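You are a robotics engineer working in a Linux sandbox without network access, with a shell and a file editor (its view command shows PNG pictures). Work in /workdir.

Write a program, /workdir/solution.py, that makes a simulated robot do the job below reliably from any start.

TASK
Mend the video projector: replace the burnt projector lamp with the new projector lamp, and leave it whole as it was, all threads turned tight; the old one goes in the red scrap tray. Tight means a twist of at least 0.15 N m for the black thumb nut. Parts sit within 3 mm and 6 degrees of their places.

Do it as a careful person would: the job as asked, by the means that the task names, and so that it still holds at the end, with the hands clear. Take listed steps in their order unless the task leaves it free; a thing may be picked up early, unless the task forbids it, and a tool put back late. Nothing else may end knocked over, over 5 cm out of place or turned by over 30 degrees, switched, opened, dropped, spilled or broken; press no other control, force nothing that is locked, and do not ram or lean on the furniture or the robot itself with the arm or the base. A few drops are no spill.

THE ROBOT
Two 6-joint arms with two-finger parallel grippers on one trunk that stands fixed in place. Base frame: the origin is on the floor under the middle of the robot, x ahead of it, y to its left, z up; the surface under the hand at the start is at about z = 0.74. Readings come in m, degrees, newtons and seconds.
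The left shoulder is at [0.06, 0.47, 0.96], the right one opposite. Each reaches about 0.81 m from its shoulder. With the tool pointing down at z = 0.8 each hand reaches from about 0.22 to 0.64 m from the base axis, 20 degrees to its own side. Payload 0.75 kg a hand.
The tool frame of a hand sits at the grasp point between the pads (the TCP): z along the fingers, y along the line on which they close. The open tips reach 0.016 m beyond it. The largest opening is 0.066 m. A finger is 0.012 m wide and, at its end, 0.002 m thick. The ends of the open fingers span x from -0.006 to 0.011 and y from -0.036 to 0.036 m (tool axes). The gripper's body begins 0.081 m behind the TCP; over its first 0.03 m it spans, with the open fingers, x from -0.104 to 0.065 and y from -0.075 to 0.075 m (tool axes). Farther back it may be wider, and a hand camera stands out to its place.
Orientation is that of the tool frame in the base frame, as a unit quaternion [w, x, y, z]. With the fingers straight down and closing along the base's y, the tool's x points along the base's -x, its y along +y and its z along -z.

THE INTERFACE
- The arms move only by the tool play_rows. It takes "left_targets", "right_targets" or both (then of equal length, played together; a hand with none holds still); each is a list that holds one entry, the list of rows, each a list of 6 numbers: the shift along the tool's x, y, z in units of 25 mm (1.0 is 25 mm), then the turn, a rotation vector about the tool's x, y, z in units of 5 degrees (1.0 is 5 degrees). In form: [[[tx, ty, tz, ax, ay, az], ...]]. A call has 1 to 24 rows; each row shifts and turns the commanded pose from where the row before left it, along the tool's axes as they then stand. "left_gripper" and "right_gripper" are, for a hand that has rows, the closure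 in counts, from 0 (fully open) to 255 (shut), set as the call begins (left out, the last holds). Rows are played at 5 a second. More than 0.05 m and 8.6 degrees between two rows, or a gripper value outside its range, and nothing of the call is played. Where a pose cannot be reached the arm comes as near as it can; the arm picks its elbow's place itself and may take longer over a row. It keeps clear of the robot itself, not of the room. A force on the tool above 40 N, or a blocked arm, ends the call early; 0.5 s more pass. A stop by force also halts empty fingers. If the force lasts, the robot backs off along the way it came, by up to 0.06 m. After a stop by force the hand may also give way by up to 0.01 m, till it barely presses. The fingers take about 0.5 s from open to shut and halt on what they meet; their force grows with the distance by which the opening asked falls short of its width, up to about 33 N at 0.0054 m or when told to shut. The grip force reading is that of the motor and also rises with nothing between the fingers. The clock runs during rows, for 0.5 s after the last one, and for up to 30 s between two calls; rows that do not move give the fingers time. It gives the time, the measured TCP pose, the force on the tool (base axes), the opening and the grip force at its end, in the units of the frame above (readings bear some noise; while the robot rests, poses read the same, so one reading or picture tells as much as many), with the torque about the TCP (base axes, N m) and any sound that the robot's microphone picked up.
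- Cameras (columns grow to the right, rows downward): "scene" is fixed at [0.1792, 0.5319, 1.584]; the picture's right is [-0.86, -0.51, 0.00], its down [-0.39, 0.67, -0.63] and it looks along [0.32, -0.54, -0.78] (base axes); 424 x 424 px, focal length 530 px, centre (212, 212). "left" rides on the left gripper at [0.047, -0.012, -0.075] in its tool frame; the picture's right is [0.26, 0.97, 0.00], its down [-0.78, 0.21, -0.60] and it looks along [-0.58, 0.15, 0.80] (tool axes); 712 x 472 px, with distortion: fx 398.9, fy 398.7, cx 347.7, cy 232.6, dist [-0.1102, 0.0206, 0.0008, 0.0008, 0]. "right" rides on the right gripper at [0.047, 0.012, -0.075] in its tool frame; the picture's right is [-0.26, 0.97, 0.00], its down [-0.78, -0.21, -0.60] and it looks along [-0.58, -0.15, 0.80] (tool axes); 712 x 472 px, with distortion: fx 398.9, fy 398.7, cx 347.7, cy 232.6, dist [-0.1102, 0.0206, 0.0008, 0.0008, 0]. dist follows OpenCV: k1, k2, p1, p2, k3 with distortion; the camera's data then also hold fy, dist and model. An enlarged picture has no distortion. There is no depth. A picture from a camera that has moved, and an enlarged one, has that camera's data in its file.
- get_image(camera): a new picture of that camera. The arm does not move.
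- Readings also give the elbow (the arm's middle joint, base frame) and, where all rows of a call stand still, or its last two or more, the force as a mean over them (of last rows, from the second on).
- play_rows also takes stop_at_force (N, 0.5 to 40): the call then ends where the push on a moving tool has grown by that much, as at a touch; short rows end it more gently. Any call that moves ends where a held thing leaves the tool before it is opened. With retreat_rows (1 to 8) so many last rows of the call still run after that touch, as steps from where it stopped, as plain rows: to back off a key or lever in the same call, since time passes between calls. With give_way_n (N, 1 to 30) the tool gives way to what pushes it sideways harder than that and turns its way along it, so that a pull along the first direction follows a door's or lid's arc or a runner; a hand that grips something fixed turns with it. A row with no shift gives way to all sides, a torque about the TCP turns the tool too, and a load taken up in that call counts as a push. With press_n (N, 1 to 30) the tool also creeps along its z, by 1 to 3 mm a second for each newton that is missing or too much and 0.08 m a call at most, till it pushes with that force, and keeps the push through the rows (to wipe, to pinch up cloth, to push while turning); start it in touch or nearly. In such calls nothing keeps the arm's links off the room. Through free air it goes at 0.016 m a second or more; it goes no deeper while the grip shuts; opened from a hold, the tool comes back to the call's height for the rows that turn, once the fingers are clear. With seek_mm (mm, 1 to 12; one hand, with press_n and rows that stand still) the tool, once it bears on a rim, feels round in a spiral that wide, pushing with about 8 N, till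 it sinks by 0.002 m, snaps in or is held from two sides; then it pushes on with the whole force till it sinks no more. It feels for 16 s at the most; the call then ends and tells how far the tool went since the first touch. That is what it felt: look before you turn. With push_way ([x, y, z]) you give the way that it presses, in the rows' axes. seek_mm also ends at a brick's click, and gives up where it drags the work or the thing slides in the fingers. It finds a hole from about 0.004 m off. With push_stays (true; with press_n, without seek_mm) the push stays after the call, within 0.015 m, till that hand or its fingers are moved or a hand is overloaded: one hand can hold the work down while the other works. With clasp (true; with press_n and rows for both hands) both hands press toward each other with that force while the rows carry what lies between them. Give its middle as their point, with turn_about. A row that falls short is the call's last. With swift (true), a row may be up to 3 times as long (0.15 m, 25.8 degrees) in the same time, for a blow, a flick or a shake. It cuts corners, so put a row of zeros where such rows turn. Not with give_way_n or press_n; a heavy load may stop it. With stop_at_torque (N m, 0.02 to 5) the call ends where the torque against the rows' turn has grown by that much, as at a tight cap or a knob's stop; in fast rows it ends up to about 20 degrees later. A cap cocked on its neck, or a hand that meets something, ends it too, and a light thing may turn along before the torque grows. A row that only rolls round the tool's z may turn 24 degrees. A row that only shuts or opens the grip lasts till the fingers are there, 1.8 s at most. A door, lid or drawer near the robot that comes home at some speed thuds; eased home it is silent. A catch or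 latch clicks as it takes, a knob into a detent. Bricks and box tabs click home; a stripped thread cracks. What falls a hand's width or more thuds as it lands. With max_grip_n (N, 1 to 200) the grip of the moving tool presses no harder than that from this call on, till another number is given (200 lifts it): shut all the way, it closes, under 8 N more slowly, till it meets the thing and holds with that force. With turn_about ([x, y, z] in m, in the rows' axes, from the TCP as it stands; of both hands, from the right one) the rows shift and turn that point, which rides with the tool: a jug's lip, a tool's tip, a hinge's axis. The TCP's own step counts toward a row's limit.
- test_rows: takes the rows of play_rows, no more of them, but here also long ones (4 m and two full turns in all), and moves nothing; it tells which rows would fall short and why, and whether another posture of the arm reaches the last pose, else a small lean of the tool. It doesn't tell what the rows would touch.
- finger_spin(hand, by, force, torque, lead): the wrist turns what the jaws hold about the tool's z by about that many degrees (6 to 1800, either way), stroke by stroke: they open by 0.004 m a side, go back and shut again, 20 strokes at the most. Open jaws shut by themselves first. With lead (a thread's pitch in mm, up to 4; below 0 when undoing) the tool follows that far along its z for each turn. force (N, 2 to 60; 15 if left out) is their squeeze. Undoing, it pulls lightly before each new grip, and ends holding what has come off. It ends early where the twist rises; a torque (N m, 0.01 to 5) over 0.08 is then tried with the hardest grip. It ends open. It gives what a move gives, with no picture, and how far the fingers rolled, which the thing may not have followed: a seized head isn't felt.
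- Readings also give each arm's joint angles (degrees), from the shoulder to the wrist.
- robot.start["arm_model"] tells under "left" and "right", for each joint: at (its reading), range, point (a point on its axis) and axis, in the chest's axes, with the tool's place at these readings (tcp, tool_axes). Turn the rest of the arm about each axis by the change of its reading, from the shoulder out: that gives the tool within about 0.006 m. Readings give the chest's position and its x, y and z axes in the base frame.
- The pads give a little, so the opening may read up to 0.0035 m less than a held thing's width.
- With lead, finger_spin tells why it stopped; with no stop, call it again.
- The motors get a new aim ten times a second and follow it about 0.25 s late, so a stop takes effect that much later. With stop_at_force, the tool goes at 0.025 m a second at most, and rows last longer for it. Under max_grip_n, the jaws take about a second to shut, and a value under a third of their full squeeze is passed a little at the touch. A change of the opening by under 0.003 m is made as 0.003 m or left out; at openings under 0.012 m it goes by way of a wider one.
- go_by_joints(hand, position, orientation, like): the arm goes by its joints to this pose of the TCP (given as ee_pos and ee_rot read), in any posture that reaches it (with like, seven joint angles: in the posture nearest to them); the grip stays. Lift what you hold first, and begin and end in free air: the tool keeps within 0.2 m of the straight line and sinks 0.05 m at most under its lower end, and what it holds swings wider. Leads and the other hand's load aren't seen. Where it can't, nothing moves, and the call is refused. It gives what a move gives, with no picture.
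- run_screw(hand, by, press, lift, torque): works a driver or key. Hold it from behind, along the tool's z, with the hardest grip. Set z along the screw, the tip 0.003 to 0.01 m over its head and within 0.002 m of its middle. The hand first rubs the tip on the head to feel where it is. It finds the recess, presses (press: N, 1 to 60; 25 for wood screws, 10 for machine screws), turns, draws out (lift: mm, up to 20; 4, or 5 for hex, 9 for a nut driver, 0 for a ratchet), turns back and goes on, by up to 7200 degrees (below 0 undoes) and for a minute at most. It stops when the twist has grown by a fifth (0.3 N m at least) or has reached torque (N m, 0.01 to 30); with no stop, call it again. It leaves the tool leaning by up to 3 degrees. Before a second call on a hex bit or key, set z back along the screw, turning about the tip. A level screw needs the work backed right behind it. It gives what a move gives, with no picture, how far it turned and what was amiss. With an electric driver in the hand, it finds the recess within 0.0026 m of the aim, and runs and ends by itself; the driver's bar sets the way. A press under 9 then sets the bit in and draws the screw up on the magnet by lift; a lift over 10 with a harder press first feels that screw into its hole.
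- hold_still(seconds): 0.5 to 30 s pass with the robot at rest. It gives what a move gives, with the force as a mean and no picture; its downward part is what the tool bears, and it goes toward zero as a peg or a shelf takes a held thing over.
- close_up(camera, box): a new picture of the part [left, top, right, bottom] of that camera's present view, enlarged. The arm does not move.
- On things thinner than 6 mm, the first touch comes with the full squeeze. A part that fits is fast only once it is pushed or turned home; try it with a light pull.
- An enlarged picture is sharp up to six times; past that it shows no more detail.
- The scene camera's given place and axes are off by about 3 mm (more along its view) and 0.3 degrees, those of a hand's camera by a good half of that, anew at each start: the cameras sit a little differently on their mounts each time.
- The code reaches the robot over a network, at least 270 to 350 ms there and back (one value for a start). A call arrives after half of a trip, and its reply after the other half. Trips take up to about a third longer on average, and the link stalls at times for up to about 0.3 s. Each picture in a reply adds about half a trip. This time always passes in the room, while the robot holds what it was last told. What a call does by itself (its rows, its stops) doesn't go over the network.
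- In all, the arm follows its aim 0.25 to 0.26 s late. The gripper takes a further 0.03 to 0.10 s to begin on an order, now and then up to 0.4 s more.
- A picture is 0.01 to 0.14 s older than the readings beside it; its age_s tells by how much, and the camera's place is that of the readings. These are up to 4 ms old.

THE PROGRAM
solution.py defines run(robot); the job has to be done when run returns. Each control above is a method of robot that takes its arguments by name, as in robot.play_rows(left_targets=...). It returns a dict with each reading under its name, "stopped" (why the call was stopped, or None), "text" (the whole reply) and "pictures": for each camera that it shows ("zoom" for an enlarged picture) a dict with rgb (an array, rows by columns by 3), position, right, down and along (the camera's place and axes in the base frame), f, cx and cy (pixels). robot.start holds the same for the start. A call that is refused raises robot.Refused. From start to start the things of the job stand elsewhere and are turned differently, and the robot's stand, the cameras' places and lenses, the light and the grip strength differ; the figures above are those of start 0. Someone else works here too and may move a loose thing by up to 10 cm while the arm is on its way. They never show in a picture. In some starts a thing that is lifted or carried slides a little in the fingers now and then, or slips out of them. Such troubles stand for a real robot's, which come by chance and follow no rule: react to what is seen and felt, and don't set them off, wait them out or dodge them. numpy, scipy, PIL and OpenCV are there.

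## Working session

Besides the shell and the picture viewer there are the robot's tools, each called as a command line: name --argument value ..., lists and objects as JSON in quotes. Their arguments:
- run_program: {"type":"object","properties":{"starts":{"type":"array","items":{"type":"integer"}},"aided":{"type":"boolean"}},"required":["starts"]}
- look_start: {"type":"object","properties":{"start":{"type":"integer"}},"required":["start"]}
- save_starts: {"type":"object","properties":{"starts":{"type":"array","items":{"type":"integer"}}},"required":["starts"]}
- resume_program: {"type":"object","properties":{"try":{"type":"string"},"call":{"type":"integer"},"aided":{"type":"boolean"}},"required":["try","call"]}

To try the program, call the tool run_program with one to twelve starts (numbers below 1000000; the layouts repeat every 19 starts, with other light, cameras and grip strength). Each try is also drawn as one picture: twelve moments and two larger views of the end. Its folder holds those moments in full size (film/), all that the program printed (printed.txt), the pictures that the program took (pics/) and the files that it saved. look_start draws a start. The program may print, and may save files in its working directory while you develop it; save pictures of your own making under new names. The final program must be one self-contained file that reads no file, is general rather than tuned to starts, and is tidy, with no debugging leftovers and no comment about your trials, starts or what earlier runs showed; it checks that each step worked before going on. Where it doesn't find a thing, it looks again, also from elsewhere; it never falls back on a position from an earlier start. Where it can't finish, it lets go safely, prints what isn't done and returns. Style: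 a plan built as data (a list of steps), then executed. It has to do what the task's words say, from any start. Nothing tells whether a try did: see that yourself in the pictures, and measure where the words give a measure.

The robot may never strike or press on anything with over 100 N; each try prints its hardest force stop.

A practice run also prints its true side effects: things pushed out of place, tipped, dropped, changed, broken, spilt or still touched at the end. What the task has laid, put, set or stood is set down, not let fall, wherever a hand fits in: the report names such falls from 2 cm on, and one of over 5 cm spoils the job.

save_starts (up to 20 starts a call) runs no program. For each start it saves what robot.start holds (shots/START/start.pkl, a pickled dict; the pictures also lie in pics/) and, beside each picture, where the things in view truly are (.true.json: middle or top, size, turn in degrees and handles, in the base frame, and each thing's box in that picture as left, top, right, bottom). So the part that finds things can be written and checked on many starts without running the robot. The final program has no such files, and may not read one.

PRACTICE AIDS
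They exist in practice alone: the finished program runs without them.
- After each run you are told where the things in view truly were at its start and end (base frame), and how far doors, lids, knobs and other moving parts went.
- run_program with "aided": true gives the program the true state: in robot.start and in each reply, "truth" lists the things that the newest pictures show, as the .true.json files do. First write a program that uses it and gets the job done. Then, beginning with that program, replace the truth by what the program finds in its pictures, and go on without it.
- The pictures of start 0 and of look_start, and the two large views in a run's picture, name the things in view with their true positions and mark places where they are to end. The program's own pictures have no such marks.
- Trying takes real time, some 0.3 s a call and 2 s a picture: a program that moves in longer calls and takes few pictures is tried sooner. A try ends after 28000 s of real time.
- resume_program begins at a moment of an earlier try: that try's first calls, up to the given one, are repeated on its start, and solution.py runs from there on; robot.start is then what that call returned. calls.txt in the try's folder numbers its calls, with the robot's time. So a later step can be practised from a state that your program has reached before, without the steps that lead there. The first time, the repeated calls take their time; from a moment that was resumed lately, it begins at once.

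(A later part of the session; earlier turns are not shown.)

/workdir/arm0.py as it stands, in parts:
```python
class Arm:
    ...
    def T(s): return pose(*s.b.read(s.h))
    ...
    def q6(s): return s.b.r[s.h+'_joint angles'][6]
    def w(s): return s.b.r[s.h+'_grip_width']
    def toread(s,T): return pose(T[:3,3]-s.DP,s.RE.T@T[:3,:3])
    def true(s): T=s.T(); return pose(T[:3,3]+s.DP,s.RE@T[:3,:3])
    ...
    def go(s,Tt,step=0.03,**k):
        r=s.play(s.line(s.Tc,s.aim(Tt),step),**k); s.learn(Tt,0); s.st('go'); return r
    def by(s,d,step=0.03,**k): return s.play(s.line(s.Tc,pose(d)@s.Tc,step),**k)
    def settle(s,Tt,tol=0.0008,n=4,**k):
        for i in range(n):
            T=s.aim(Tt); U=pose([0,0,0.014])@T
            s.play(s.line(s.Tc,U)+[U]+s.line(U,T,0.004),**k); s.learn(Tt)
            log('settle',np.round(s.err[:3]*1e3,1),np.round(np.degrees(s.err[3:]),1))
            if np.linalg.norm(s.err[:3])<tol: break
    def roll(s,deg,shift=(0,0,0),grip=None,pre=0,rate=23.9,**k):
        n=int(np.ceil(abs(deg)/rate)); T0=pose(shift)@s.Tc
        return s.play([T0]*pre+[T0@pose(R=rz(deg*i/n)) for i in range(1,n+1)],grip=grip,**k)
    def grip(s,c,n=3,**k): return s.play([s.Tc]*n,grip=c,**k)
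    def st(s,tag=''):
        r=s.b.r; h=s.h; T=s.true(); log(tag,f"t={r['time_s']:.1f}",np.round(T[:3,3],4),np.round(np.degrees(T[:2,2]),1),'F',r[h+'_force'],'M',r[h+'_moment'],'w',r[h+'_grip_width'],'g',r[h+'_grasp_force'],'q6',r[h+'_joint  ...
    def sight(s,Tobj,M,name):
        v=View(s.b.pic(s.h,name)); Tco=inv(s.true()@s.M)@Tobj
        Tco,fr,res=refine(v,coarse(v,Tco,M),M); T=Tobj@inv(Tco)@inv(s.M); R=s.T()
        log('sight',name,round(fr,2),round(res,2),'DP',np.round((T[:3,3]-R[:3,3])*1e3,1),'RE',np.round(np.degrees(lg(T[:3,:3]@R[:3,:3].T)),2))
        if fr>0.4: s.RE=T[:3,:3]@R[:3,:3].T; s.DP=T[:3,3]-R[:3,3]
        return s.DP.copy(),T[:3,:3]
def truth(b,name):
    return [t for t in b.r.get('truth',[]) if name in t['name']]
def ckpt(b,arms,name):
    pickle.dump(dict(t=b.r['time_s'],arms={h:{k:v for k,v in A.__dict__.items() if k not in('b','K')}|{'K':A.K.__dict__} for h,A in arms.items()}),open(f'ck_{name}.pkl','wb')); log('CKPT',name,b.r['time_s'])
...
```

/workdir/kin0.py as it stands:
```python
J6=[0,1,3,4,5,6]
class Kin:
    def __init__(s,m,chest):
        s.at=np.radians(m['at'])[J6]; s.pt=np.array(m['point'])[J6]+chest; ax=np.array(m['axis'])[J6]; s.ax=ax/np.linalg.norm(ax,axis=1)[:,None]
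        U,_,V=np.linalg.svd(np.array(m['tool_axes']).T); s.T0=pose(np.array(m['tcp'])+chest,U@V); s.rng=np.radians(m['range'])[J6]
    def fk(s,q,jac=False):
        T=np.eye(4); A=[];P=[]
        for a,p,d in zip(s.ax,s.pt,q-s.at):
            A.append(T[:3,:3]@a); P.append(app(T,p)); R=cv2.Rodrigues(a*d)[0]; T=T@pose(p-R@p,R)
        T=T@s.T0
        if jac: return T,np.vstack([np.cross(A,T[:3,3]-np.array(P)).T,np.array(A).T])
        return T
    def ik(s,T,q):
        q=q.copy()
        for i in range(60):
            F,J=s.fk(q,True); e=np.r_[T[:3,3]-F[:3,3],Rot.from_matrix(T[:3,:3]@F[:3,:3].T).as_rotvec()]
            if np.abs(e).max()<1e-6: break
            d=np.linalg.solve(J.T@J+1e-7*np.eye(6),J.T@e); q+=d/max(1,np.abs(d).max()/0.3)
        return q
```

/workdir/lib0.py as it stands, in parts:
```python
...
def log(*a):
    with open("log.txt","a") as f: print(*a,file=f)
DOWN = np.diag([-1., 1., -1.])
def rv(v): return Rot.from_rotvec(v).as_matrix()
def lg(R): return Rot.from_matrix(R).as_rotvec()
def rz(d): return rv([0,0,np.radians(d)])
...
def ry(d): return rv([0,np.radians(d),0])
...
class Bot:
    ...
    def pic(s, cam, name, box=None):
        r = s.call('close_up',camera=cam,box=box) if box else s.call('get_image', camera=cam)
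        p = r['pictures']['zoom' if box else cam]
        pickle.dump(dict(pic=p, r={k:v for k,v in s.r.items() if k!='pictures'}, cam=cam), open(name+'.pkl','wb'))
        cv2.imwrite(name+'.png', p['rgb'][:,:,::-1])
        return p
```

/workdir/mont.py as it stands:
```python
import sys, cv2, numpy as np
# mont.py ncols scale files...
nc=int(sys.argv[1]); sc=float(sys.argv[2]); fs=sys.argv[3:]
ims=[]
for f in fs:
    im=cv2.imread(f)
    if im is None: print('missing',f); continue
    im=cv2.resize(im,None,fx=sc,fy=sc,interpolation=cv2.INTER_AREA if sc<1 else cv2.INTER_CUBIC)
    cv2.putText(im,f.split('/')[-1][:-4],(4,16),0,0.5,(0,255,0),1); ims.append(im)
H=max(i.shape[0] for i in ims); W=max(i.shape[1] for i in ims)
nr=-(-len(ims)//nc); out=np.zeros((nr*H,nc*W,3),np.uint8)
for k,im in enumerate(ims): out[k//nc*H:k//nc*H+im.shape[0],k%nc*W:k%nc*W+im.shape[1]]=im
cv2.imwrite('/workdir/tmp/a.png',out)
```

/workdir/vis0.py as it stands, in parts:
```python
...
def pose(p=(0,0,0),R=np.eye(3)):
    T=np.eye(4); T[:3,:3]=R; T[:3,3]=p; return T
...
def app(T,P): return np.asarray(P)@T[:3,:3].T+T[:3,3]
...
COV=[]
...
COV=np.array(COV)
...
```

```bash
cd /workdir; ls -la --time-style=full-iso runs | tail -3; for r in $(ls -d runs/* | tail -2); do echo $r; cut -c1-200 $r/log.txt | head -120; done
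```

```text
drwxr-xr-x  4 agent agent 4096 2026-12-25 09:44:34.120853554 +0000 010_start3
drwxr-xr-x  4 agent agent 4096 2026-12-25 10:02:17.256898395 +0000 011_start3
drwxr-xr-x  4 agent agent 4096 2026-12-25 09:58:27.064888686 +0000 011_start8
runs/011_start3
lean 0
go t=2.0 [ 0.4448 -0.1938  0.9208] [-0.5 -0.2] F [-5.4, -4.4, -0.7] M [-0.01, 0.07, 0.08] w 0.066 g 0.1 q6 35.6 []
settle [-2.4 -0.6 -6.3] [-0.3  0.5  0.2]
settle [-0.5  0.7  0.5] [0.1 0.  0.1]
sight ns0 0.83 0.09 DP [ 0.9  0.2 -1.7] RE [-1.92 -1.34 -1.92]
lean 0
sight ns1 0.72 0.08 DP [ 0.1 -1.  -1.4] RE [-1.71 -1.32 -1.49]
sight ns2 0.83 0.12 DP [ 1.  -2.5 -2.3] RE [-0.6  -0.53 -2.33]
sight ns3 0.91 0.1 DP [ 2.3 -0.6 -1.7] RE [-1.93 -0.88 -2.29]
calib [ 1.0479 -1.3845 -1.8163  0.1165  0.3192]
[ 0.0483  0.0134 -0.0754]
settle [ 2.4 -4.   1.1] [ 0.1  0.2 -0.5]
settle [-0.   0.7  0.2] [ 0.1 -0.2  0. ]
go t=20.4 [ 0.448  -0.191   0.8709] [ 0. -0.] F [0.3, 1.8, 2.2] M [-0.03, 0.01, -0.05] w 0.0381 g 0.0 q6 163.6 []
undo0 t=25.5 [ 0.448  -0.1915  0.8695] [-0.   0.3] F [-0.2, -0.3, 6.4] M [-0.13, -0.02, -0.05] w 0.024 g 22.2 q6 -164.5 []
[[0.447, -0.079, 0.858], [0.447, -0.191, 0.859]]
back t=30.4 [ 0.4472 -0.1925  0.8678] [-0.2 -0. ] F [0.3, 1.1, 1.8] M [-0.07, -0.01, 0.08] w 0.035 g 0.0 q6 163.4 []
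refused row 1 steps farther than a row can; nothing moved
undo1 t=37.0 [ 0.4467 -0.1916  0.8682] [-0.4 -0. ] F [-1.9, -0.5, 3.4] M [0.03, -0.1, -0.05] w 0.0235 g 22.8 q6 -163.8 []
back t=41.5 [ 0.4469 -0.1916  0.8679] [-0.4  0. ] F [1.4, 0.6, 0.8] M [-0.04, 0.03, 0.07] w 0.0345 g 0.1 q6 163.6 []
undo2 t=47.7 [ 0.4457 -0.1919  0.8687] [-0.6 -0.2] F [-1.3, 0.0, 2.8] M [-0.06, -0.06, -0.11] w 0.0222 g 22.8 q6 -163.9 []
[[0.447, -0.079, 0.858], [0.447, -0.191, 0.861]]
back t=52.5 [ 0.4461 -0.1917  0.8688] [-0.5 -0.2] F [0.1, 0.4, -1.3] M [-0.04, -0.02, 0.05] w 0.0352 g 0.0 q6 163.3 []
undo3 t=58.8 [ 0.4476 -0.1914  0.87  ] [-0.4 -0.1] F [1.9, 1.0, 0.2] M [-0.06, -0.04, -0.07] w 0.0224 g 18.6 q6 -163.7 []
back t=63.1 [ 0.4465 -0.1917  0.8699] [-0.7 -0.2] F [-0.3, 0.7, 0.1] M [-0.07, -0.01, 0.09] w 0.0354 g 0.1 q6 162.9 []
undo4 t=69.2 [ 0.4458 -0.1918  0.8715] [-1.  -0.4] F [-1.1, -0.4, 2.6] M [0.02, -0.03, -0.05] w 0.0235 g 22.1 q6 -163.8 []
[[0.447, -0.079, 0.858], [0.447, -0.191, 0.862]]
back t=74.2 [ 0.4472 -0.1902  0.8716] [-0.6 -0.1] F [-0.4, 0.6, -0.1] M [0.07, -0.1, 0.06] w 0.0345 g 0.0 q6 163.2 []
undo5 t=80.4 [ 0.4473 -0.1913  0.8719] [-0.8 -0. ] F [1.7, 2.0, 1.4] M [-0.1, 0.0, -0.05] w 0.024 g 22.5 q6 -163.6 []
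back t=84.7 [ 0.4469 -0.1917  0.872 ] [-0.8 -0.3] F [-0.8, 0.0, 0.0] M [-0.03, -0.06, 0.04] w 0.035 g 0.0 q6 163.3 []
undo6 t=91.1 [ 0.4474 -0.192   0.8731] [-0.7 -0.2] F [2.9, 1.7, 0.8] M [-0.02, 0.09, -0.07] w 0.0224 g 21.4 q6 -163.7 []
[[0.447, -0.079, 0.858], [0.447, -0.191, 0.864]]
back t=96.0 [ 0.447  -0.192   0.8733] [-0.8 -0.1] F [2.2, 0.8, -0.3] M [-0.04, 0.06, 0.03] w 0.0345 g 0.1 q6 163.6 []
undo7 t=102.4 [ 0.4478 -0.1913  0.8737] [-0.6 -0.2] F [0.1, 1.2, -0.5] M [0.08, -0.09, -0.05] w 0.0227 g 20.9 q6 -163.9 []
pull t=104.0 [ 0.4474 -0.1915  0.877 ] [-1.  -0.4] F [1.6, 1.7, -3.6] M [0.11, -0.09, -0.09] w 0.0227 g 21.0 q6 -164.3 []
back t=109.7 [ 0.4485 -0.1904  0.8756] [-0.5 -0. ] F [3.1, 2.8, 1.0] M [-0.04, 0.03, 0.04] w 0.0345 g 0.1 q6 163.5 []
undo8 t=116.3 [ 0.4492 -0.191   0.8752] [-0.1  0. ] F [3.9, 3.5, 0.9] M [-0.04, 0.02, -0.06] w 0.0235 g 22.1 q6 -163.6 []
pull t=118.1 [ 0.4486 -0.1912  0.8771] [-0.4 -0.1] F [3.2, 2.1, -3.4] M [0.17, -0.16, -0.1] w 0.0235 g 22.4 q6 -163.9 []
[[0.447, -0.079, 0.858], [0.446, -0.191, 0.864]]
back t=124.3 [ 0.4465 -0.1927  0.8744] [-0.7 -0.3] F [-2.5, -1.9, -0.1] M [0.02, 0.04, 0.05] w 0.0343 g 0.0 q6 163.9 []
undo9 t=130.5 [ 0.4466 -0.1913  0.8758] [-0.8 -0.2] F [-2.6, -1.8, 0.1] M [0.01, 0.09, -0.08] w 0.024 g 23.2 q6 -163.9 []
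pull t=132.2 [ 0.4461 -0.192   0.8785] [-1.2 -0.6] F [-1.8, -1.5, -2.3] M [0.05, -0.06, -0.1] w 0.024 g 22.8 q6 -164.2 []
back t=137.7 [ 0.4489 -0.1896  0.877 ] [-0.3  0.1] F [2.3, 1.2, 0.6] M [-0.04, 0.03, 0.06] w 0.035 g 0.0 q6 163.6 []
undo10 t=144.1 [ 0.4466 -0.1916  0.8746] [-0.6 -0.2] F [0.1, -0.3, 0.1] M [-0.1, 0.01, -0.01] w 0.0224 g 21.8 q6 -164.0 []
pull t=145.9 [ 0.4461 -0.1921  0.8763] [-1.  -0.3] F [2.2, 1.9, -2.9] M [0.07, -0.13, -0.06] w 0.0224 g 22.0 q6 -164.4 []
[[0.447, -0.079, 0.858], [0.447, -0.191, 0.865]]
back t=152.1 [ 0.4465 -0.1914  0.8753] [-0.6 -0.2] F [-2.3, -1.5, -0.1] M [-0.02, -0.05, 0.08] w 0.0345 g 0.0 q6 164.1 []
undo11 t=158.3 [ 0.4466 -0.1913  0.8757] [-0.6 -0.3] F [0.2, -0.3, 0.5] M [-0.01, 0.05, -0.11] w 0.0235 g 23.1 q6 -163.4 []
pull t=160.0 [ 0.4456 -0.192   0.8774] [-1.1 -0.4] F [1.4, 0.9, -3.5] M [0.09, -0.12, -0.07] w 0.0235 g 22.8 q6 -163.8 []
[[0.447, -0.079, 0.858], [0.447, -0.191, 0.866]]
back t=166.3 [ 0.4477 -0.1903  0.8766] [-0.5 -0. ] F [2.7, 1.5, 1.0] M [-0.01, 0.03, 0.07] w 0.0343 g 0.1 q6 163.6 []
undo12 t=172.4 [ 0.4477 -0.1916  0.8766] [-0.5 -0. ] F [2.0, 1.0, 0.1] M [-0.02, 0.09, -0.08] w 0.024 g 22.4 q6 -163.6 []
pull t=174.1 [ 0.4473 -0.1916  0.8785] [-0.7 -0.3] F [3.4, 1.4, -3.9] M [0.12, -0.16, -0.08] w 0.024 g 22.8 q6 -164.0 []
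[[0.447, -0.079, 0.858], [0.447, -0.191, 0.865]]
back t=180.2 [ 0.4476 -0.1913  0.877 ] [-0.5 -0. ] F [1.6, 1.2, 0.3] M [-0.01, -0.01, 0.06] w 0.035 g 0.1 q6 163.6 []
undo13 t=186.4 [ 0.4468 -0.1911  0.877 ] [-0.6 -0.2] F [3.9, 2.5, -0.9] M [-0.03, 0.11, -0.09] w 0.0222 g 22.7 q6 -163.5 []
pull t=188.1 [ 0.4464 -0.1919  0.8783] [-0.7 -0.3] F [4.5, 2.4, -4.8] M [0.14, -0.14, -0.05] w 0.0222 g 22.8 q6 -164.0 []
[[0.447, -0.079, 0.858], [0.447, -0.191, 0.865]]
back t=194.4 [ 0.4459 -0.1915  0.878 ] [-0.9 -0.3] F [-2.1, -1.4, 0.5] M [0.05, -0.09, 0.09] w 0.0352 g 0.1 q6 163.7 []
undo14 t=200.6 [ 0.4468 -0.1917  0.8787] [-0.8 -0.2] F [0.4, -0.1, 2.1] M [0.03, 0.09, -0.06] w 0.0238 g 22.2 q6 -163.8 []
pull t=202.3 [ 0.446 -0.192  0.882] [-1.3 -0.6] F [-1.5, -1.0, -2.5] M [0.05, -0.02, -0.07] w 0.0238 g 22.6 q6 -164.2 []
[[0.447, -0.079, 0.858], [0.447, -0.191, 0.867]]
back t=208.5 [ 0.4467 -0.191   0.8789] [-0.6 -0.2] F [0.6, -0.8, 0.1] M [0.0, 0.06, 0.06] w 0.0348 g 0.0 q6 163.7 []
undo15 t=214.8 [ 0.4467 -0.1913  0.8795] [-0.7 -0.3] F [-2.1, -2.4, 1.0] M [0.02, 0.07, -0.09] w 0.024 g 23.6 q6 -163.9 []
pull t=216.5 [ 0.4458 -0.192   0.881 ] [-1.2 -0.6] F [-0.2, -0.5, -3.5] M [0.11, -0.07, -0.03] w 0.024 g 22.9 q6 -164.2 []
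[[0.447, -0.079, 0.858], [0.447, -0.191, 0.866]]
back t=222.7 [ 0.4473 -0.1906  0.8802] [-0.7 -0.1] F [-2.6, -0.9, 0.4] M [0.05, 0.0, 0.04] w 0.035 g 0.1 q6 163.4 []
undo16 t=227.9 [ 0.4483 -0.1911  0.88  ] [-0.5 -0.1] F [-0.7, -1.7, 0.0] M [-0.09, 0.04, -0.04] w 0.0222 g 22.5 q6 -163.7 []
pull t=229.6 [ 0.4482 -0.1912  0.8822] [-0.7 -0.3] F [0.5, -0.3, -2.7] M [0.06, -0.18, -0.08] w 0.0222 g 22.4 q6 -164.0 []
[[0.447, -0.079, 0.858], [0.447, -0.19, 0.866]]
back t=235.6 [ 0.4484 -0.1917  0.8795] [-0.5 -0.2] F [-0.8, -0.3, -0.3] M [0.02, 0.03, 0.02] w 0.0354 g 0.1 q6 164.3 []
undo17 t=242.0 [ 0.4488 -0.1912  0.8795] [-0.3 -0.1] F [3.1, 0.3, 1.3] M [-0.06, 0.0, -0.04] w 0.0229 g 22.3 q6 -164.0 []
pull t=243.7 [ 0.4477 -0.1913  0.882 ] [-0.8 -0.3] F [2.0, 1.2, -4.6] M [0.1, -0.18, 0.01] w 0.0229 g 21.5 q6 -164.7 []
[[0.447, -0.079, 0.858], [0.447, -0.191, 0.867]]
back t=249.7 [ 0.4482 -0.1906  0.881 ] [-0.4 -0.1] F [0.7, -0.3, -0.2] M [-0.04, -0.02, 0.12] w 0.0348 g 0.1 q6 164.2 []
undo18 t=255.9 [ 0.4482 -0.1913  0.8808] [-0.4 -0.2] F [0.1, 0.2, 0.1] M [0.08, -0.1, -0.02] w 0.024 g 22.3 q6 -163.8 []
pull t=257.6 [ 0.4477 -0.1917  0.8829] [-0.7 -0.4] F [1.2, 1.0, -4.3] M [0.16, -0.17, -0.07] w 0.024 g 22.4 q6 -164.2 []
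[[0.447, -0.079, 0.858], [0.447, -0.191, 0.865]]
back t=263.9 [ 0.4474 -0.1903  0.8801] [-0.5 -0. ] F [4.2, 2.2, 0.3] M [0.01, 0.04, 0.06] w 0.035 g 0.0 q6 163.8 []
undo19 t=270.1 [ 0.4476 -0.1916  0.8804] [-0.5 -0.1] F [2.5, 1.9, -0.4] M [0.09, -0.08, -0.08] w 0.0227 g 22.0 q6 -163.8 []
pull t=271.8 [ 0.447  -0.192   0.8831] [-0.8 -0.4] F [2.1, 0.8, -4.1] M [0.14, -0.17, -0.09] w 0.0224 g 21.5 q6 -164.2 []
[[0.447, -0.079, 0.858], [0.447, -0.191, 0.866]]
back t=278.1 [ 0.4471 -0.1909  0.8804] [-0.5 -0.2] F [2.3, 1.8, 0.1] M [0.04, -0.02, 0.05] w 0.0345 g 0.0 q6 163.6 []
undo20 t=284.3 [ 0.4456 -0.1914  0.8822] [-1.  -0.4] F [2.0, 0.0, 0.0] M [0.05, 0.01, -0.05] w 0.0231 g 22.2 q6 -163.8 []
pull t=286.0 [ 0.4448 -0.1921  0.8853] [-1.4 -0.7] F [-1.0, -1.0, -2.3] M [0.03, -0.1, -0.02] w 0.0231 g 21.5 q6 -164.2 []
[[0.447, -0.079, 0.858], [0.448, -0.19, 0.869]]
back t=292.1 [ 0.4473 -0.1904  0.8836] [-0.5 -0.2] F [2.3, 1.8, 0.2] M [-0.03, -0.04, 0.07] w 0.035 g 0.1 q6 163.8 []
STOP stopped in row 10 (right hand): the held thing left the tool; the commanded pose is now the measured one
undo21 t=296.4 [ 0.4366 -0.1803  0.8831] [-1.4  0.3] F [-0.3, 0.1, -0.7] M [-0.08, 0.03, 0.01] w 0.0 g 0.2 q6 50.5 ['stopped in row 10 (right hand): the held thing left the tool; the commanded pose is
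runs/011_start8
lean 0
go t=1.7 [ 0.4461 -0.0935  0.9209] [-0.3 -0.3] F [-7.0, -7.4, -1.7] M [0.01, -0.04, 0.07] w 0.0661 g 0.0 q6 44.4 []
settle [-2.7 -1.1 -5.9] [-0.2  0.3  0.2]
settle [-0.2  1.   4. ] [ 0.1 -0.1  0.1]
sight ns0 0.8 0.12 DP [0.4 1.4 3.1] RE [-0.75 -0.76 -0.26]
lean 0
sight ns1 0.75 0.14 DP [-0.5  1.9  3. ] RE [-0.56 -0.8  -0.29]
sight ns2 0.83 0.12 DP [ 0.7 -2.3  2.1] RE [ 3.06  0.08 -0.83]
sight ns3 0.85 0.11 DP [0.1 0.6 3.2] RE [-0.85 -0.24 -0.5 ]
calib [-0.0529  0.4292  2.7892 -1.2892  0.245 ]
[ 0.0472  0.0122 -0.075 ]
settle [ 1.  -1.5 -4.2] [-0.1  0.3 -0. ]
settle [ 1.  -2.1  0.1] [-0.1  0.1 -0.4]
settle [0.8 0.3 0.9] [ 0.2 -0.3 -0.3]
settle [-0.3  0.8  1.8] [ 0.1 -0.2 -0.2]
go t=23.4 [ 0.4483 -0.091   0.8717] [0.2 0.3] F [0.8, 1.3, 3.0] M [-0.06, 0.02, 0.05] w 0.038 g 0.0 q6 164.6 []
undo0 t=28.2 [ 0.4489 -0.0907  0.8716] [0.4 0.6] F [2.4, 2.4, 4.3] M [0.03, 0.14, -0.07] w 0.0223 g 26.8 q6 -163.7 []
[[0.447, 0.021, 0.858], [0.447, -0.091, 0.859]]
back t=33.4 [ 0.4512 -0.0954  0.8698] [0.  0.2] F [1.1, -0.1, 4.5] M [-0.06, 0.1, 0.09] w 0.0353 g 0.3 q6 163.3 []
refused row 1 steps farther than a row can; nothing moved
undo1 t=39.6 [ 0.4469 -0.0917  0.87  ] [0.1 0.1] F [-2.0, -1.9, 6.8] M [0.18, 0.04, -0.08] w 0.0238 g 26.8 q6 -164.0 []
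back t=44.3 [ 0.4484 -0.0953  0.8696] [-0.  -0.4] F [-3.6, -5.8, 2.9] M [-0.03, 0.01, 0.09] w 0.0346 g 0.1 q6 163.7 []
undo2 t=50.1 [ 0.4462 -0.0918  0.8703] [-0.1 -0.4] F [-3.1, -5.0, 5.7] M [0.23, 0.02, -0.1] w 0.0238 g 26.6 q6 -163.9 []
[[0.447, 0.021, 0.858], [0.447, -0.091, 0.861]]
back t=55.5 [ 0.4461 -0.0884  0.87  ] [0.1 0.1] F [0.1, -1.4, 1.0] M [0.03, 0.01, 0.05] w 0.0347 g 0.0 q6 163.5 []
undo3 t=61.4 [ 0.4489 -0.0908  0.8705] [0.2 0.2] F [4.4, 3.9, 4.2] M [0.0, 0.18, -0.06] w 0.0221 g 27.1 q6 -164.1 []
back t=66.4 [ 0.4467 -0.0906  0.8698] [ 0.1 -0.1] F [1.4, 1.7, 0.8] M [-0.03, 0.08, 0.06] w 0.0353 g 0.2 q6 163.8 []
undo4 t=72.3 [ 0.4476 -0.0911  0.8706] [ 0.  -0.1] F [-2.3, -1.9, 0.3] M [0.1, -0.02, -0.09] w 0.0225 g 26.7 q6 -164.0 []
[[0.447, 0.021, 0.858], [0.447, -0.091, 0.862]]
back t=77.4 [ 0.447  -0.0914  0.8695] [-0.1 -0. ] F [3.9, 2.7, 2.8] M [-0.08, 0.01, 0.06] w 0.0346 g 0.1 q6 163.8 []
undo5 t=83.3 [ 0.4466 -0.0918  0.8705] [-0.3 -0.2] F [-2.0, -2.0, 0.2] M [0.08, 0.04, -0.06] w 0.0238 g 27.1 q6 -163.8 []
back t=87.5 [ 0.4453 -0.091   0.8699] [-0.3 -0.4] F [4.6, 4.3, -0.5] M [-0.03, 0.05, 0.03] w 0.0347 g 0.0 q6 163.7 []
undo6 t=93.3 [ 0.4458 -0.0916  0.8704] [-0.4 -0.7] F [-1.7, -2.4, -0.9] M [0.02, -0.09, -0.07] w 0.0234 g 26.7 q6 -164.4 []
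[[0.447, 0.021, 0.858], [0.447, -0.091, 0.864]]
back t=98.2 [ 0.4448 -0.092   0.87  ] [-0.6 -0.7] F [-2.9, -1.7, -2.4] M [0.07, -0.02, 0.07] w 0.0355 g 0.2 q6 164.1 []
undo7 t=104.0 [ 0.4465 -0.0913  0.8749] [-0.5 -0.7] F [-5.5, -5.9, 0.1] M [0.03, -0.06, -0.04] w 0.0225 g 27.0 q6 -164.1 []
pull t=105.6 [ 0.4459 -0.0916  0.8776] [-0.8 -0.9] F [-3.0, -2.6, -2.7] M [0.01, -0.11, -0.03] w 0.0225 g 27.3 q6 -164.7 []
back t=111.1 [ 0.4483 -0.089   0.876 ] [-0.1 -0.1] F [4.3, 4.7, 1.4] M [-0.03, 0.03, 0.04] w 0.0344 g 0.0 q6 164.3 []
undo8 t=116.9 [ 0.4477 -0.091   0.8736] [-0.1 -0.2] F [3.5, 3.3, -0.6] M [-0.01, 0.01, -0.06] w 0.0236 g 26.8 q6 -163.9 []
pull t=118.6 [ 0.4473 -0.0912  0.8777] [-0.4 -0.5] F [0.1, 0.1, -3.3] M [0.09, -0.13, -0.05] w 0.0236 g 27.0 q6 -164.2 []
[[0.447, 0.021, 0.858], [0.447, -0.091, 0.867]]
back t=125.4 [ 0.4465 -0.0922  0.8732] [-0.5 -0.7] F [-0.8, -0.7, -1.2] M [0.06, -0.07, 0.07] w 0.0346 g 0.0 q6 163.6 []
STOP stopped in row 13 (right hand): the held thing left the tool; the commanded pose is now the measured one
undo9 t=130.1 [ 0.4316 -0.0918  0.8751] [-2.8 -2.3] F [-5.2, -4.9, -1.7] M [0.07, 0.01, 0.05] w 0.0 g 21.1 q6 10.8 ['stopped in row 13 (right hand): the held thing left the tool; the commanded pose is
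```

```bash
cd /workdir && python mont.py 3 0.75 runs/011_start8/ns{1,2,3}.png runs/011_start8/n{2,6,8}.png runs/011_start3/n{10,14,20}.png
```

```text
(no output)
```

View /workdir/tmp/a.png

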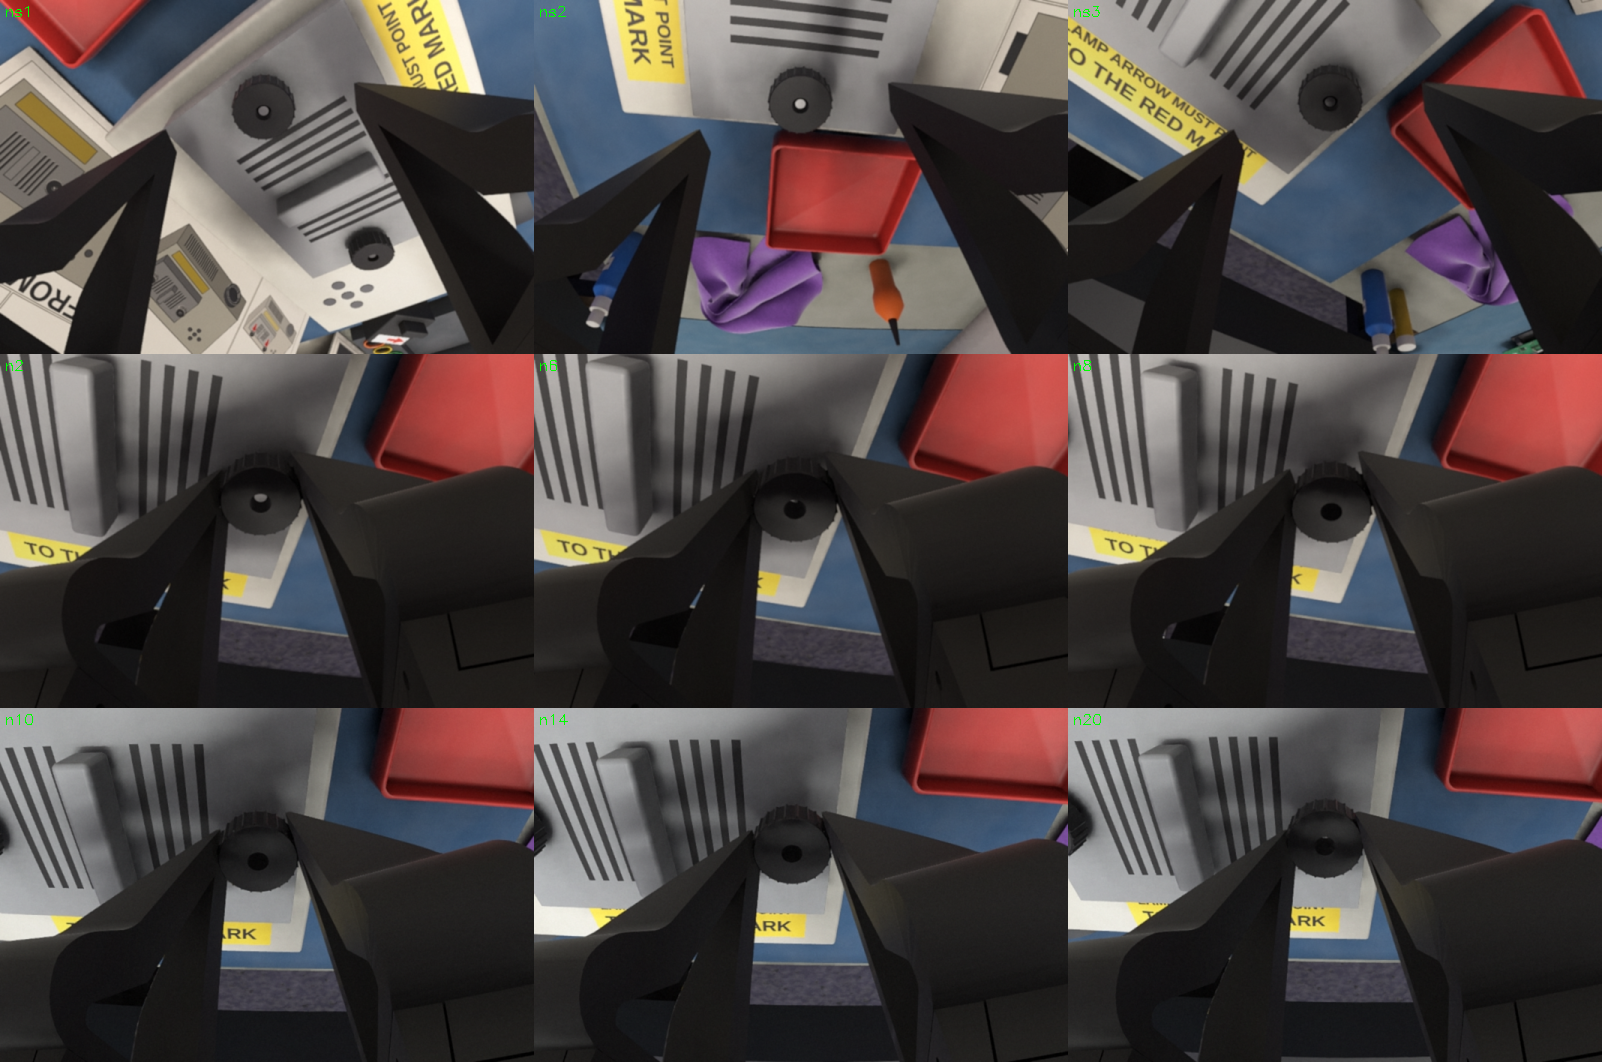

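View /workdir/runs/011_start8/film.png

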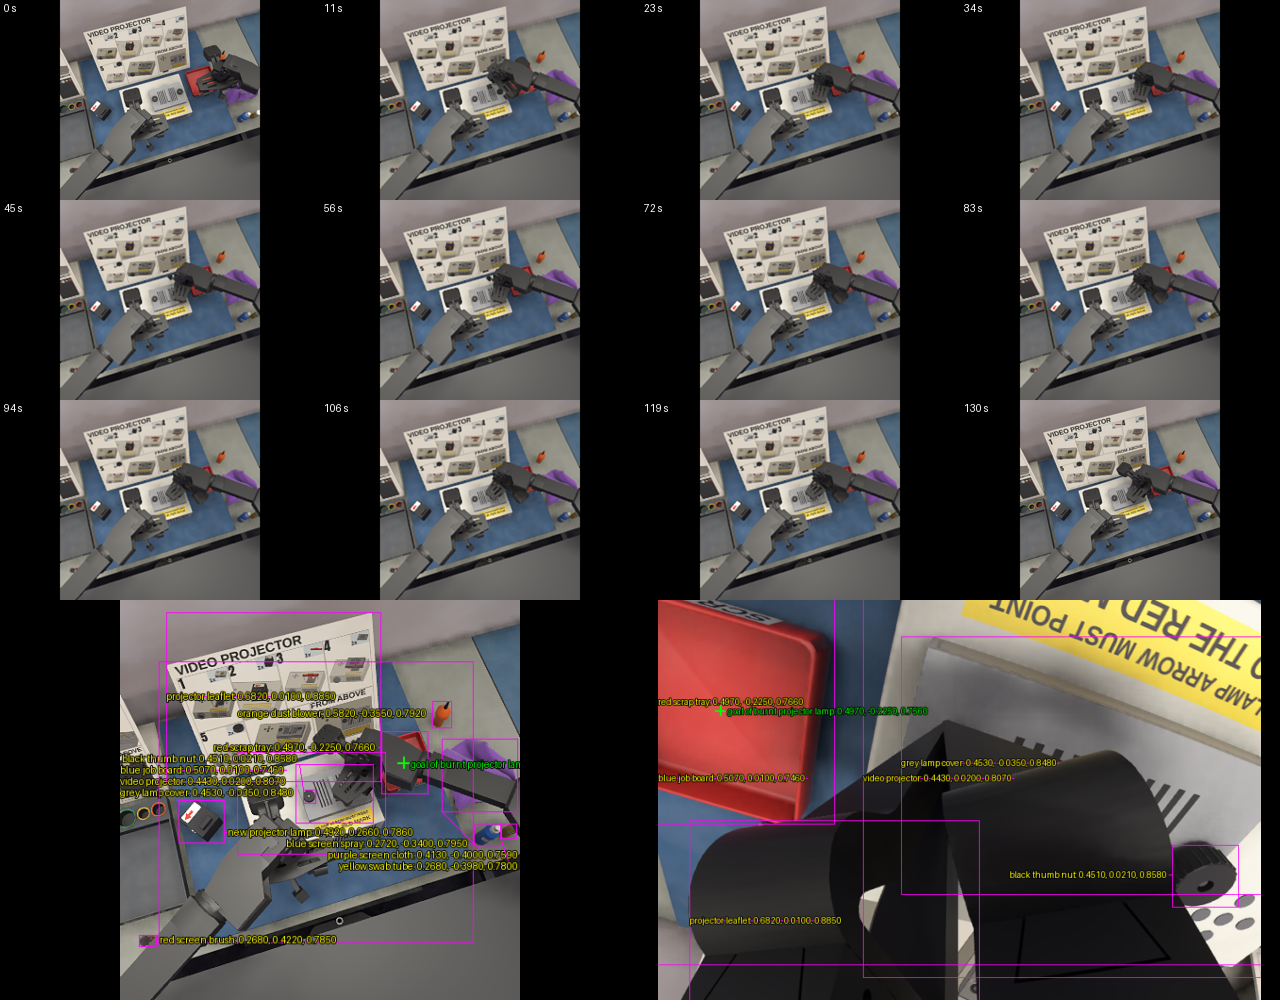

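```bash
cd /workdir && cat > e3.py <<'EOF'
SH={'left':np.array([0.06,0.47,0.96]),'right':np.array([0.06,-0.47,0.96])}
def reach(A,T): return np.linalg.norm(app(A.toread(T),[0,0,-0.2])-SH[A.h])
def lean(A,N,z):
    d=np.array(N)-SH[A.h][:2]; d/=np.linalg.norm(d)
    for a in range(0,25):
        R=rv(np.radians(a)*np.array([d[1],-d[0],0]))
        if reach(A,pose([*N,z],R@DOWN))<0.598: break
    log('lean',a); return R
def grasp(A,P,yaw,up=0.04):
    for a in sorted(range(-40,41),key=abs):
        R=DOWN@rz(yaw)@ry(a)
        if reach(A,pose(np.array(P)+[0,0,up],R))<0.598: break
    log('glean',a); return R
def undo(b,A,N,C,tag):
    h=A.h; L=lean(A,N,0.92)
    A.go(pose([*N,0.92],L@DOWN),grip=0); A.settle(pose([*N,0.905],L@DOWN),0.002,2)
    A.sight(C,COV,tag+'s0'); L=lean(A,N,0.88); q0=A.q6()
    A.go(pose([*N,0.90],L@DOWN)); A.roll(165-A.q6())
    R=A.true()[:3,:3]; yaw=np.degrees(lg((L@DOWN).T@R))[2]; R=L@DOWN@rz(yaw); ax=R[:,2]
    P=np.r_[N,0.858]-ax*0.0115
    A.settle(pose(P+[0,0,0.015],R),grip=100); A.go(pose(P,R),step=0.004)
    for i in range(11):
        r=A.roll(-165-A.q6(),grip=255,pre=5,max_grip_n=25); A.st(f'undo{i}'); z0=A.true()[2,3]
        if r['stopped'] or A.w()<0.018: b.pic(h,tag+'lost'); return False
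        if i in (1,4): b.pic(h,f'{tag}{i}'); log([t['centre'] for t in truth(b,'nut')])
        if i>=5:
            A.by([0,0,0.012],0.003); A.st('pull')
            if A.true()[2,3]-z0>0.004: break
            b.pic(h,f'{tag}{i}'); log([t['centre'] for t in truth(b,'nut')])
            A.by([0,0,-0.012],0.005)
        P[2]+=0.0009
        A.roll(165-A.q6(),grip=110,pre=2); e=P-A.true()[:3,3]; A.st('back')
        if np.linalg.norm(e)>0.001: A.by(e*0.7)
    A.by([0,0,0.008],0.003); b.pic(h,tag+'held'); log([t['centre'] for t in truth(b,'nut')])
    A.by([0,0,0.025]); A.roll(q0-A.q6()); b.pic(h,tag+'held2'); return L@DOWN
def put(b,A,P,R,grip=100,tag=''):
    A.go(pose([*P[:2],A.true()[2,3]],R)); A.settle(pose([*P[:2],P[2]+0.015],R),0.002,2); A.go(pose([*P[:2],P[2]-0.002],R),0.004); A.grip(grip); A.go(pose([*P[:2],P[2]+0.04],R)); b.pic(A.h,'put'+tag); A.go(pose([*P[:2],0.93],R))
def run(robot):
    b=Bot(robot); arms={h:Arm(b,h) for h in ('left','right')}
    c=truth(b,'cover')[0]['centre']; C=pose([*c[:2],0.851]); c=np.array([*c[:2],0])
    near=lambda P: min(arms.values(),key=lambda A:np.linalg.norm(SH[A.h][:2]-P[:2]))
    def use(A):
        O=arms['left' if A.h=='right' else 'right']; O.go(pose([0.28,SH[O.h][1]*0.6,1.0],DOWN)); return A
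    for tag,s in (('n',-1),('m',1)):
        N=c+[0,0.056*s,0]; A=use(near(N)); R=undo(b,A,N[:2],C,tag)
        if R is False: return
        put(b,A,c+([-0.17,0.2+0.05*s,0.771] if A.h=='left' else [-0.17,-0.09+0.025*s,0.771]),R,tag=tag); ckpt(b,arms,tag)
    A=use(near(c)); P=c+[0,0,0.870]; R=grasp(A,P,0)
    A.go(pose(P+[0,0,0.05],R),grip=0); A.settle(pose(P+[0,0,0.04],R),0.002,2); A.sight(C,COV,'c0'); R=grasp(A,P,0)
    A.settle(pose(P+[0,0,0.015],R),grip=130); A.go(pose(P,R),step=0.004); A.grip(255,5,max_grip_n=30); A.st('grip'); b.pic(A.h,'c1')
    A.by([0,0,0.025],0.004); A.st('lift'); A.by([0,0,0.03]); A.st('lift'); b.pic(A.h,'c2')
    put(b,A,c+([-0.08,0.29,0.792] if A.h=='left' else [-0.10,-0.20,0.792]),R,130,tag='c'); ckpt(b,arms,'c')
    A.go(pose(P+[0,0,0.06],R),grip=0); b.pic(A.h,'b0'); log(truth(b,''))
    A.go(pose(P+[0,0,0.02],R)); b.pic(A.h,'b1')
    A.roll(-90); b.pic(A.h,'b2'); A.roll(180); b.pic(A.h,'b3'); A.roll(-90); ckpt(b,arms,'b')
EOF
cat lib0.py vis0.py kin0.py arm0.py e3.py > solution.py; python -c "import solution"
```

```text
(no output)
```

run_program --starts '[3,8,18,5]' --aided true

```text
start 3: the program ran to its end; ended at 303 s after 135 calls; force stops 0; side effects: none; picture: runs/012_start3/film.png
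truly, at the start (base frame, m): new projector lamp middle [0.457, 0.156, 0.786], turned -14.0 degrees; grey lamp cover middle [0.447, -0.135, 0.848], turned -90.0 degrees; black thumb nut middle [0.447, -0.079, 0.858], turned -90.0 degrees; black thumb nut middle [0.447, -0.191, 0.858], turned -90.0 degrees; red scrap tray top [0.497, -0.325, 0.756], turned 90.0 degrees; video projector middle [0.439, -0.08, 0.807], turned -90.0 degrees; red scrap tray middle [0.497, -0.325, 0.766], turned -90.0 degrees; green polish jar middle [0.272, 0.262, 0.769], turned -90.0 degrees; blue screen spray middle [0.272, -0.44, 0.795], turned -90.0 degrees; red screen brush middle [0.268, 0.322, 0.785], turned -90.0 degrees; blue job board middle [0.507, -0.09, 0.746], turned -90.0 degrees; yellow swab tube middle [0.268, -0.498, 0.78], turned -90.0 degrees; purple screen cloth middle [0.413, -0.5, 0.759], its own corners [[0.345, -0.41, 0.759], [0.418, -0.492, 0.741], [0.466, -0.546, 0.741], [0.441, -0.397, 0.74]], 24% lying open; projector leaflet middle [0.682, -0.09, 0.885], turned -90.0 degrees; orange dust blower middle [0.582, -0.455, 0.792], turned -90.0 degrees
truly, at the end (base frame, m): new projector lamp middle [0.457, 0.156, 0.786], turned -14.0 degrees; orange retaining bar middle [0.444, -0.136, 0.839], turned -91.0 degrees; grey lamp cover middle [0.342, -0.337, 0.77], turned -90.0 degrees; black thumb nut middle [0.273, -0.204, 0.759], turned 140.0 degrees; black thumb nut middle [0.277, -0.251, 0.759], turned -160.0 degrees; burnt projector lamp middle [0.445, -0.136, 0.812], turned -91.0 degrees; red scrap tray top [0.497, -0.325, 0.756], turned 90.0 degrees; video projector middle [0.437, -0.081, 0.807], turned -91.0 degrees; blue job board middle [0.507,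 -0.09, 0.746], turned -90.0 degrees; red screen brush middle [0.268, 0.322, 0.785], turned -90.0 degrees; red scrap tray middle [0.497, -0.325, 0.766], turned -90.0 degrees; green polish jar middle [0.272, 0.262, 0.769], turned -90.0 degrees; projector leaflet middle [0.682, -0.09, 0.885], turned -90.0 degrees; screen care caddy middle [0.452, 0.335, 0.755], turned -90.0 degrees; orange dust blower middle [0.582, -0.455, 0.792], turned -90.0 degrees; grey replacement remote middle [0.337, 0.555, 0.749], turned 2.0 degrees

start 8: the program ran to its end; ended at 151 s after 67 calls; force stops 0; side effects: pj nut0 is still touched; picture: runs/012_start8/film.png
truly, at the start (base frame, m): new projector lamp middle [0.492, 0.266, 0.786], turned -53.0 degrees; grey lamp cover middle [0.447, -0.035, 0.848], turned -90.0 degrees; black thumb nut middle [0.447, 0.021, 0.858], turned -90.0 degrees; black thumb nut middle [0.447, -0.091, 0.858], turned -90.0 degrees; red scrap tray top [0.497, -0.225, 0.756], turned 90.0 degrees; red scrap tray middle [0.497, -0.225, 0.766], turned -90.0 degrees; blue screen spray middle [0.272, -0.34, 0.795], turned -90.0 degrees; video projector middle [0.439, 0.02, 0.807], turned -90.0 degrees; yellow swab tube middle [0.268, -0.398, 0.78], turned -90.0 degrees; purple screen cloth middle [0.413, -0.4, 0.759], its own corners [[0.345, -0.31, 0.759], [0.418, -0.392, 0.741], [0.466, -0.446, 0.741], [0.441, -0.297, 0.74]], 24% lying open; orange dust blower middle [0.582, -0.355, 0.792], turned -90.0 degrees; blue job board middle [0.507, 0.01, 0.746], turned -90.0 degrees; green polish jar middle [0.272, 0.362, 0.769], turned -90.0 degrees; projector leaflet middle [0.682, 0.01, 0.885], turned -90.0 degrees; red screen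 brush middle [0.268, 0.422, 0.785], turned -90.0 degrees
truly, at the end (base frame, m): new projector lamp middle [0.492, 0.266, 0.786], turned -53.0 degrees; grey lamp cover middle [0.445, -0.035, 0.848], turned -90.0 degrees; black thumb nut middle [0.445, 0.022, 0.858], turned 29.0 degrees; black thumb nut middle [0.272, -0.149, 0.759], turned 124.0 degrees; red scrap tray top [0.497, -0.225, 0.756], turned 90.0 degrees; video projector middle [0.437, 0.021, 0.807], turned -90.0 degrees; blue job board middle [0.507, 0.01, 0.746], turned -90.0 degrees; blue screen spray middle [0.272, -0.34, 0.795], turned -90.0 degrees; projector leaflet middle [0.682, 0.01, 0.885], turned -90.0 degrees; yellow swab tube middle [0.268, -0.398, 0.78], turned -90.0 degrees; red scrap tray middle [0.497, -0.225, 0.766], turned -90.0 degrees; purple screen cloth middle [0.413, -0.4, 0.759], its own corners [[0.345, -0.31, 0.759], [0.418, -0.392, 0.741], [0.466, -0.446, 0.741], [0.441, -0.297, 0.74]], 24% lying open; orange dust blower middle [0.582, -0.355, 0.792], turned -90.0 degrees; screen care caddy middle [0.452, 0.435, 0.755], turned -90.0 degrees; red screen brush middle [0.268, 0.422, 0.785], turned -90.0 degrees

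start 18: the program ran to its end; ended at 161 s after 69 calls; force stops 0; side effects: none; picture: runs/012_start18/film.png
truly, at the start (base frame, m): new projector lamp middle [0.508, 0.206, 0.786], turned 22.0 degrees; grey lamp cover middle [0.497, -0.085, 0.848], turned -90.0 degrees; black thumb nut middle [0.497, -0.029, 0.858], turned -90.0 degrees; black thumb nut middle [0.497, -0.141, 0.858], turned -90.0 degrees; red scrap tray top [0.547, -0.275, 0.756], turned 90.0 degrees; video projector middle [0.489, -0.03, 0.807], turned -90.0 degrees; blue screen spray middle [0.322, -0.39, 0.795], turned -90.0 degrees; red scrap tray middle [0.547, -0.275, 0.766], turned -90.0 degrees; blue job board middle [0.557, -0.04, 0.746], turned -90.0 degrees; yellow swab tube middle [0.318, -0.448, 0.78], turned -90.0 degrees; purple screen cloth middle [0.463, -0.45, 0.759], its own corners [[0.395, -0.36, 0.759], [0.468, -0.442, 0.741], [0.516, -0.496, 0.741], [0.491, -0.347, 0.74]], 24% lying open; green polish jar middle [0.322, 0.312, 0.769], turned -90.0 degrees; red screen brush middle [0.318, 0.372, 0.785], turned -90.0 degrees; orange dust blower middle [0.632, -0.405, 0.792], turned -90.0 degrees; projector leaflet middle [0.732, -0.04, 0.885], turned -90.0 degrees
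truly, at the end (base frame, m): new projector lamp middle [0.508, 0.206, 0.786], turned 22.0 degrees; grey lamp cover middle [0.495, -0.086, 0.848], turned -91.0 degrees; black thumb nut middle [0.495, -0.03, 0.86], turned -162.0 degrees; black thumb nut middle [0.323, -0.202, 0.759], turned -161.0 degrees; video projector middle [0.487, -0.031, 0.807], turned -91.0 degrees; blue job board middle [0.557, -0.04, 0.746], turned -90.0 degrees; green polish jar middle [0.322, 0.312, 0.769], turned -90.0 degrees; red screen brush middle [0.318, 0.372, 0.785], turned -90.0 degrees; projector leaflet middle [0.732, -0.04, 0.885], turned -90.0 degrees; red scrap tray middle [0.547, -0.275, 0.766], turned -90.0 degrees; screen care caddy middle [0.502, 0.385, 0.755], turned -90.0 degrees; blue screen spray middle [0.322, -0.39, 0.795], turned -90.0 degrees; orange dust blower middle [0.632, -0.405, 0.792], turned -90.0 degrees; grey replacement remote middle [0.387, 0.605, 0.749], turned 2.0 degrees; purple screen cloth middle [0.463, -0.45, 0.759], its own corners [[0.395, -0.36, 0.759], [0.468, -0.442, 0.741], [0.516, -0.496, 0.741], [0.491, -0.347, 0.74]], 24% lying open

start 5: the program ran to its end; ended at 68 s after 37 calls; force stops 0; side effects: pj nut1 is still touched; picture: runs/012_start5/film.png
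truly, at the start (base frame, m): new projector lamp middle [0.438, 0.373, 0.786], turned -9.0 degrees; grey lamp cover middle [0.447, 0.065, 0.848], turned -90.0 degrees; black thumb nut middle [0.447, 0.121, 0.858], turned -90.0 degrees; black thumb nut middle [0.447, 0.009, 0.858], turned -90.0 degrees; red scrap tray top [0.497, -0.125, 0.756], turned 90.0 degrees; video projector middle [0.439, 0.12, 0.807], turned -90.0 degrees; blue screen spray middle [0.272, -0.24, 0.795], turned -90.0 degrees; red scrap tray middle [0.497, -0.125, 0.766], turned -90.0 degrees; yellow swab tube middle [0.268, -0.298, 0.78], turned -90.0 degrees; green polish jar middle [0.272, 0.462, 0.769], turned -90.0 degrees; blue job board middle [0.507, 0.11, 0.746], turned -90.0 degrees; purple screen cloth middle [0.413, -0.3, 0.759], its own corners [[0.345, -0.21, 0.759], [0.418, -0.292, 0.741], [0.466, -0.346, 0.741], [0.441, -0.197, 0.74]], 24% lying open; red screen brush middle [0.268, 0.522, 0.785], turned -90.0 degrees; orange dust blower middle [0.582, -0.255, 0.792], turned -90.0 degrees; projector leaflet middle [0.682, 0.11, 0.885], turned -90.0 degrees; screen care caddy middle [0.452, 0.535, 0.755], turned -90.0 degrees
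truly, at the end (base frame, m): new projector lamp middle [0.438, 0.373, 0.786], turned -9.0 degrees; grey lamp cover middle [0.447, 0.065, 0.848], turned -90.0 degrees; black thumb nut middle [0.447, 0.121, 0.858], turned -90.0 degrees; black thumb nut middle [0.447, 0.009, 0.858], turned 56.0 degrees; red scrap tray top [0.497, -0.125, 0.756], turned 90.0 degrees; video projector middle [0.439, 0.12, 0.807], turned -90.0 degrees; blue job board middle [0.507, 0.11, 0.746], turned -90.0 degrees; red scrap tray middle [0.497, -0.125, 0.766], turned -90.0 degrees; yellow swab tube middle [0.268, -0.298, 0.78], turned -90.0 degrees; blue screen spray middle [0.272, -0.24, 0.795], turned -90.0 degrees; projector leaflet middle [0.682, 0.11, 0.885], turned -90.0 degrees; purple screen cloth middle [0.413, -0.3, 0.759], its own corners [[0.345, -0.21, 0.759], [0.418, -0.292, 0.741], [0.466, -0.346, 0.741], [0.441, -0.197, 0.74]], 24% lying open; orange dust blower middle [0.582, -0.255, 0.792], turned -90.0 degrees
```

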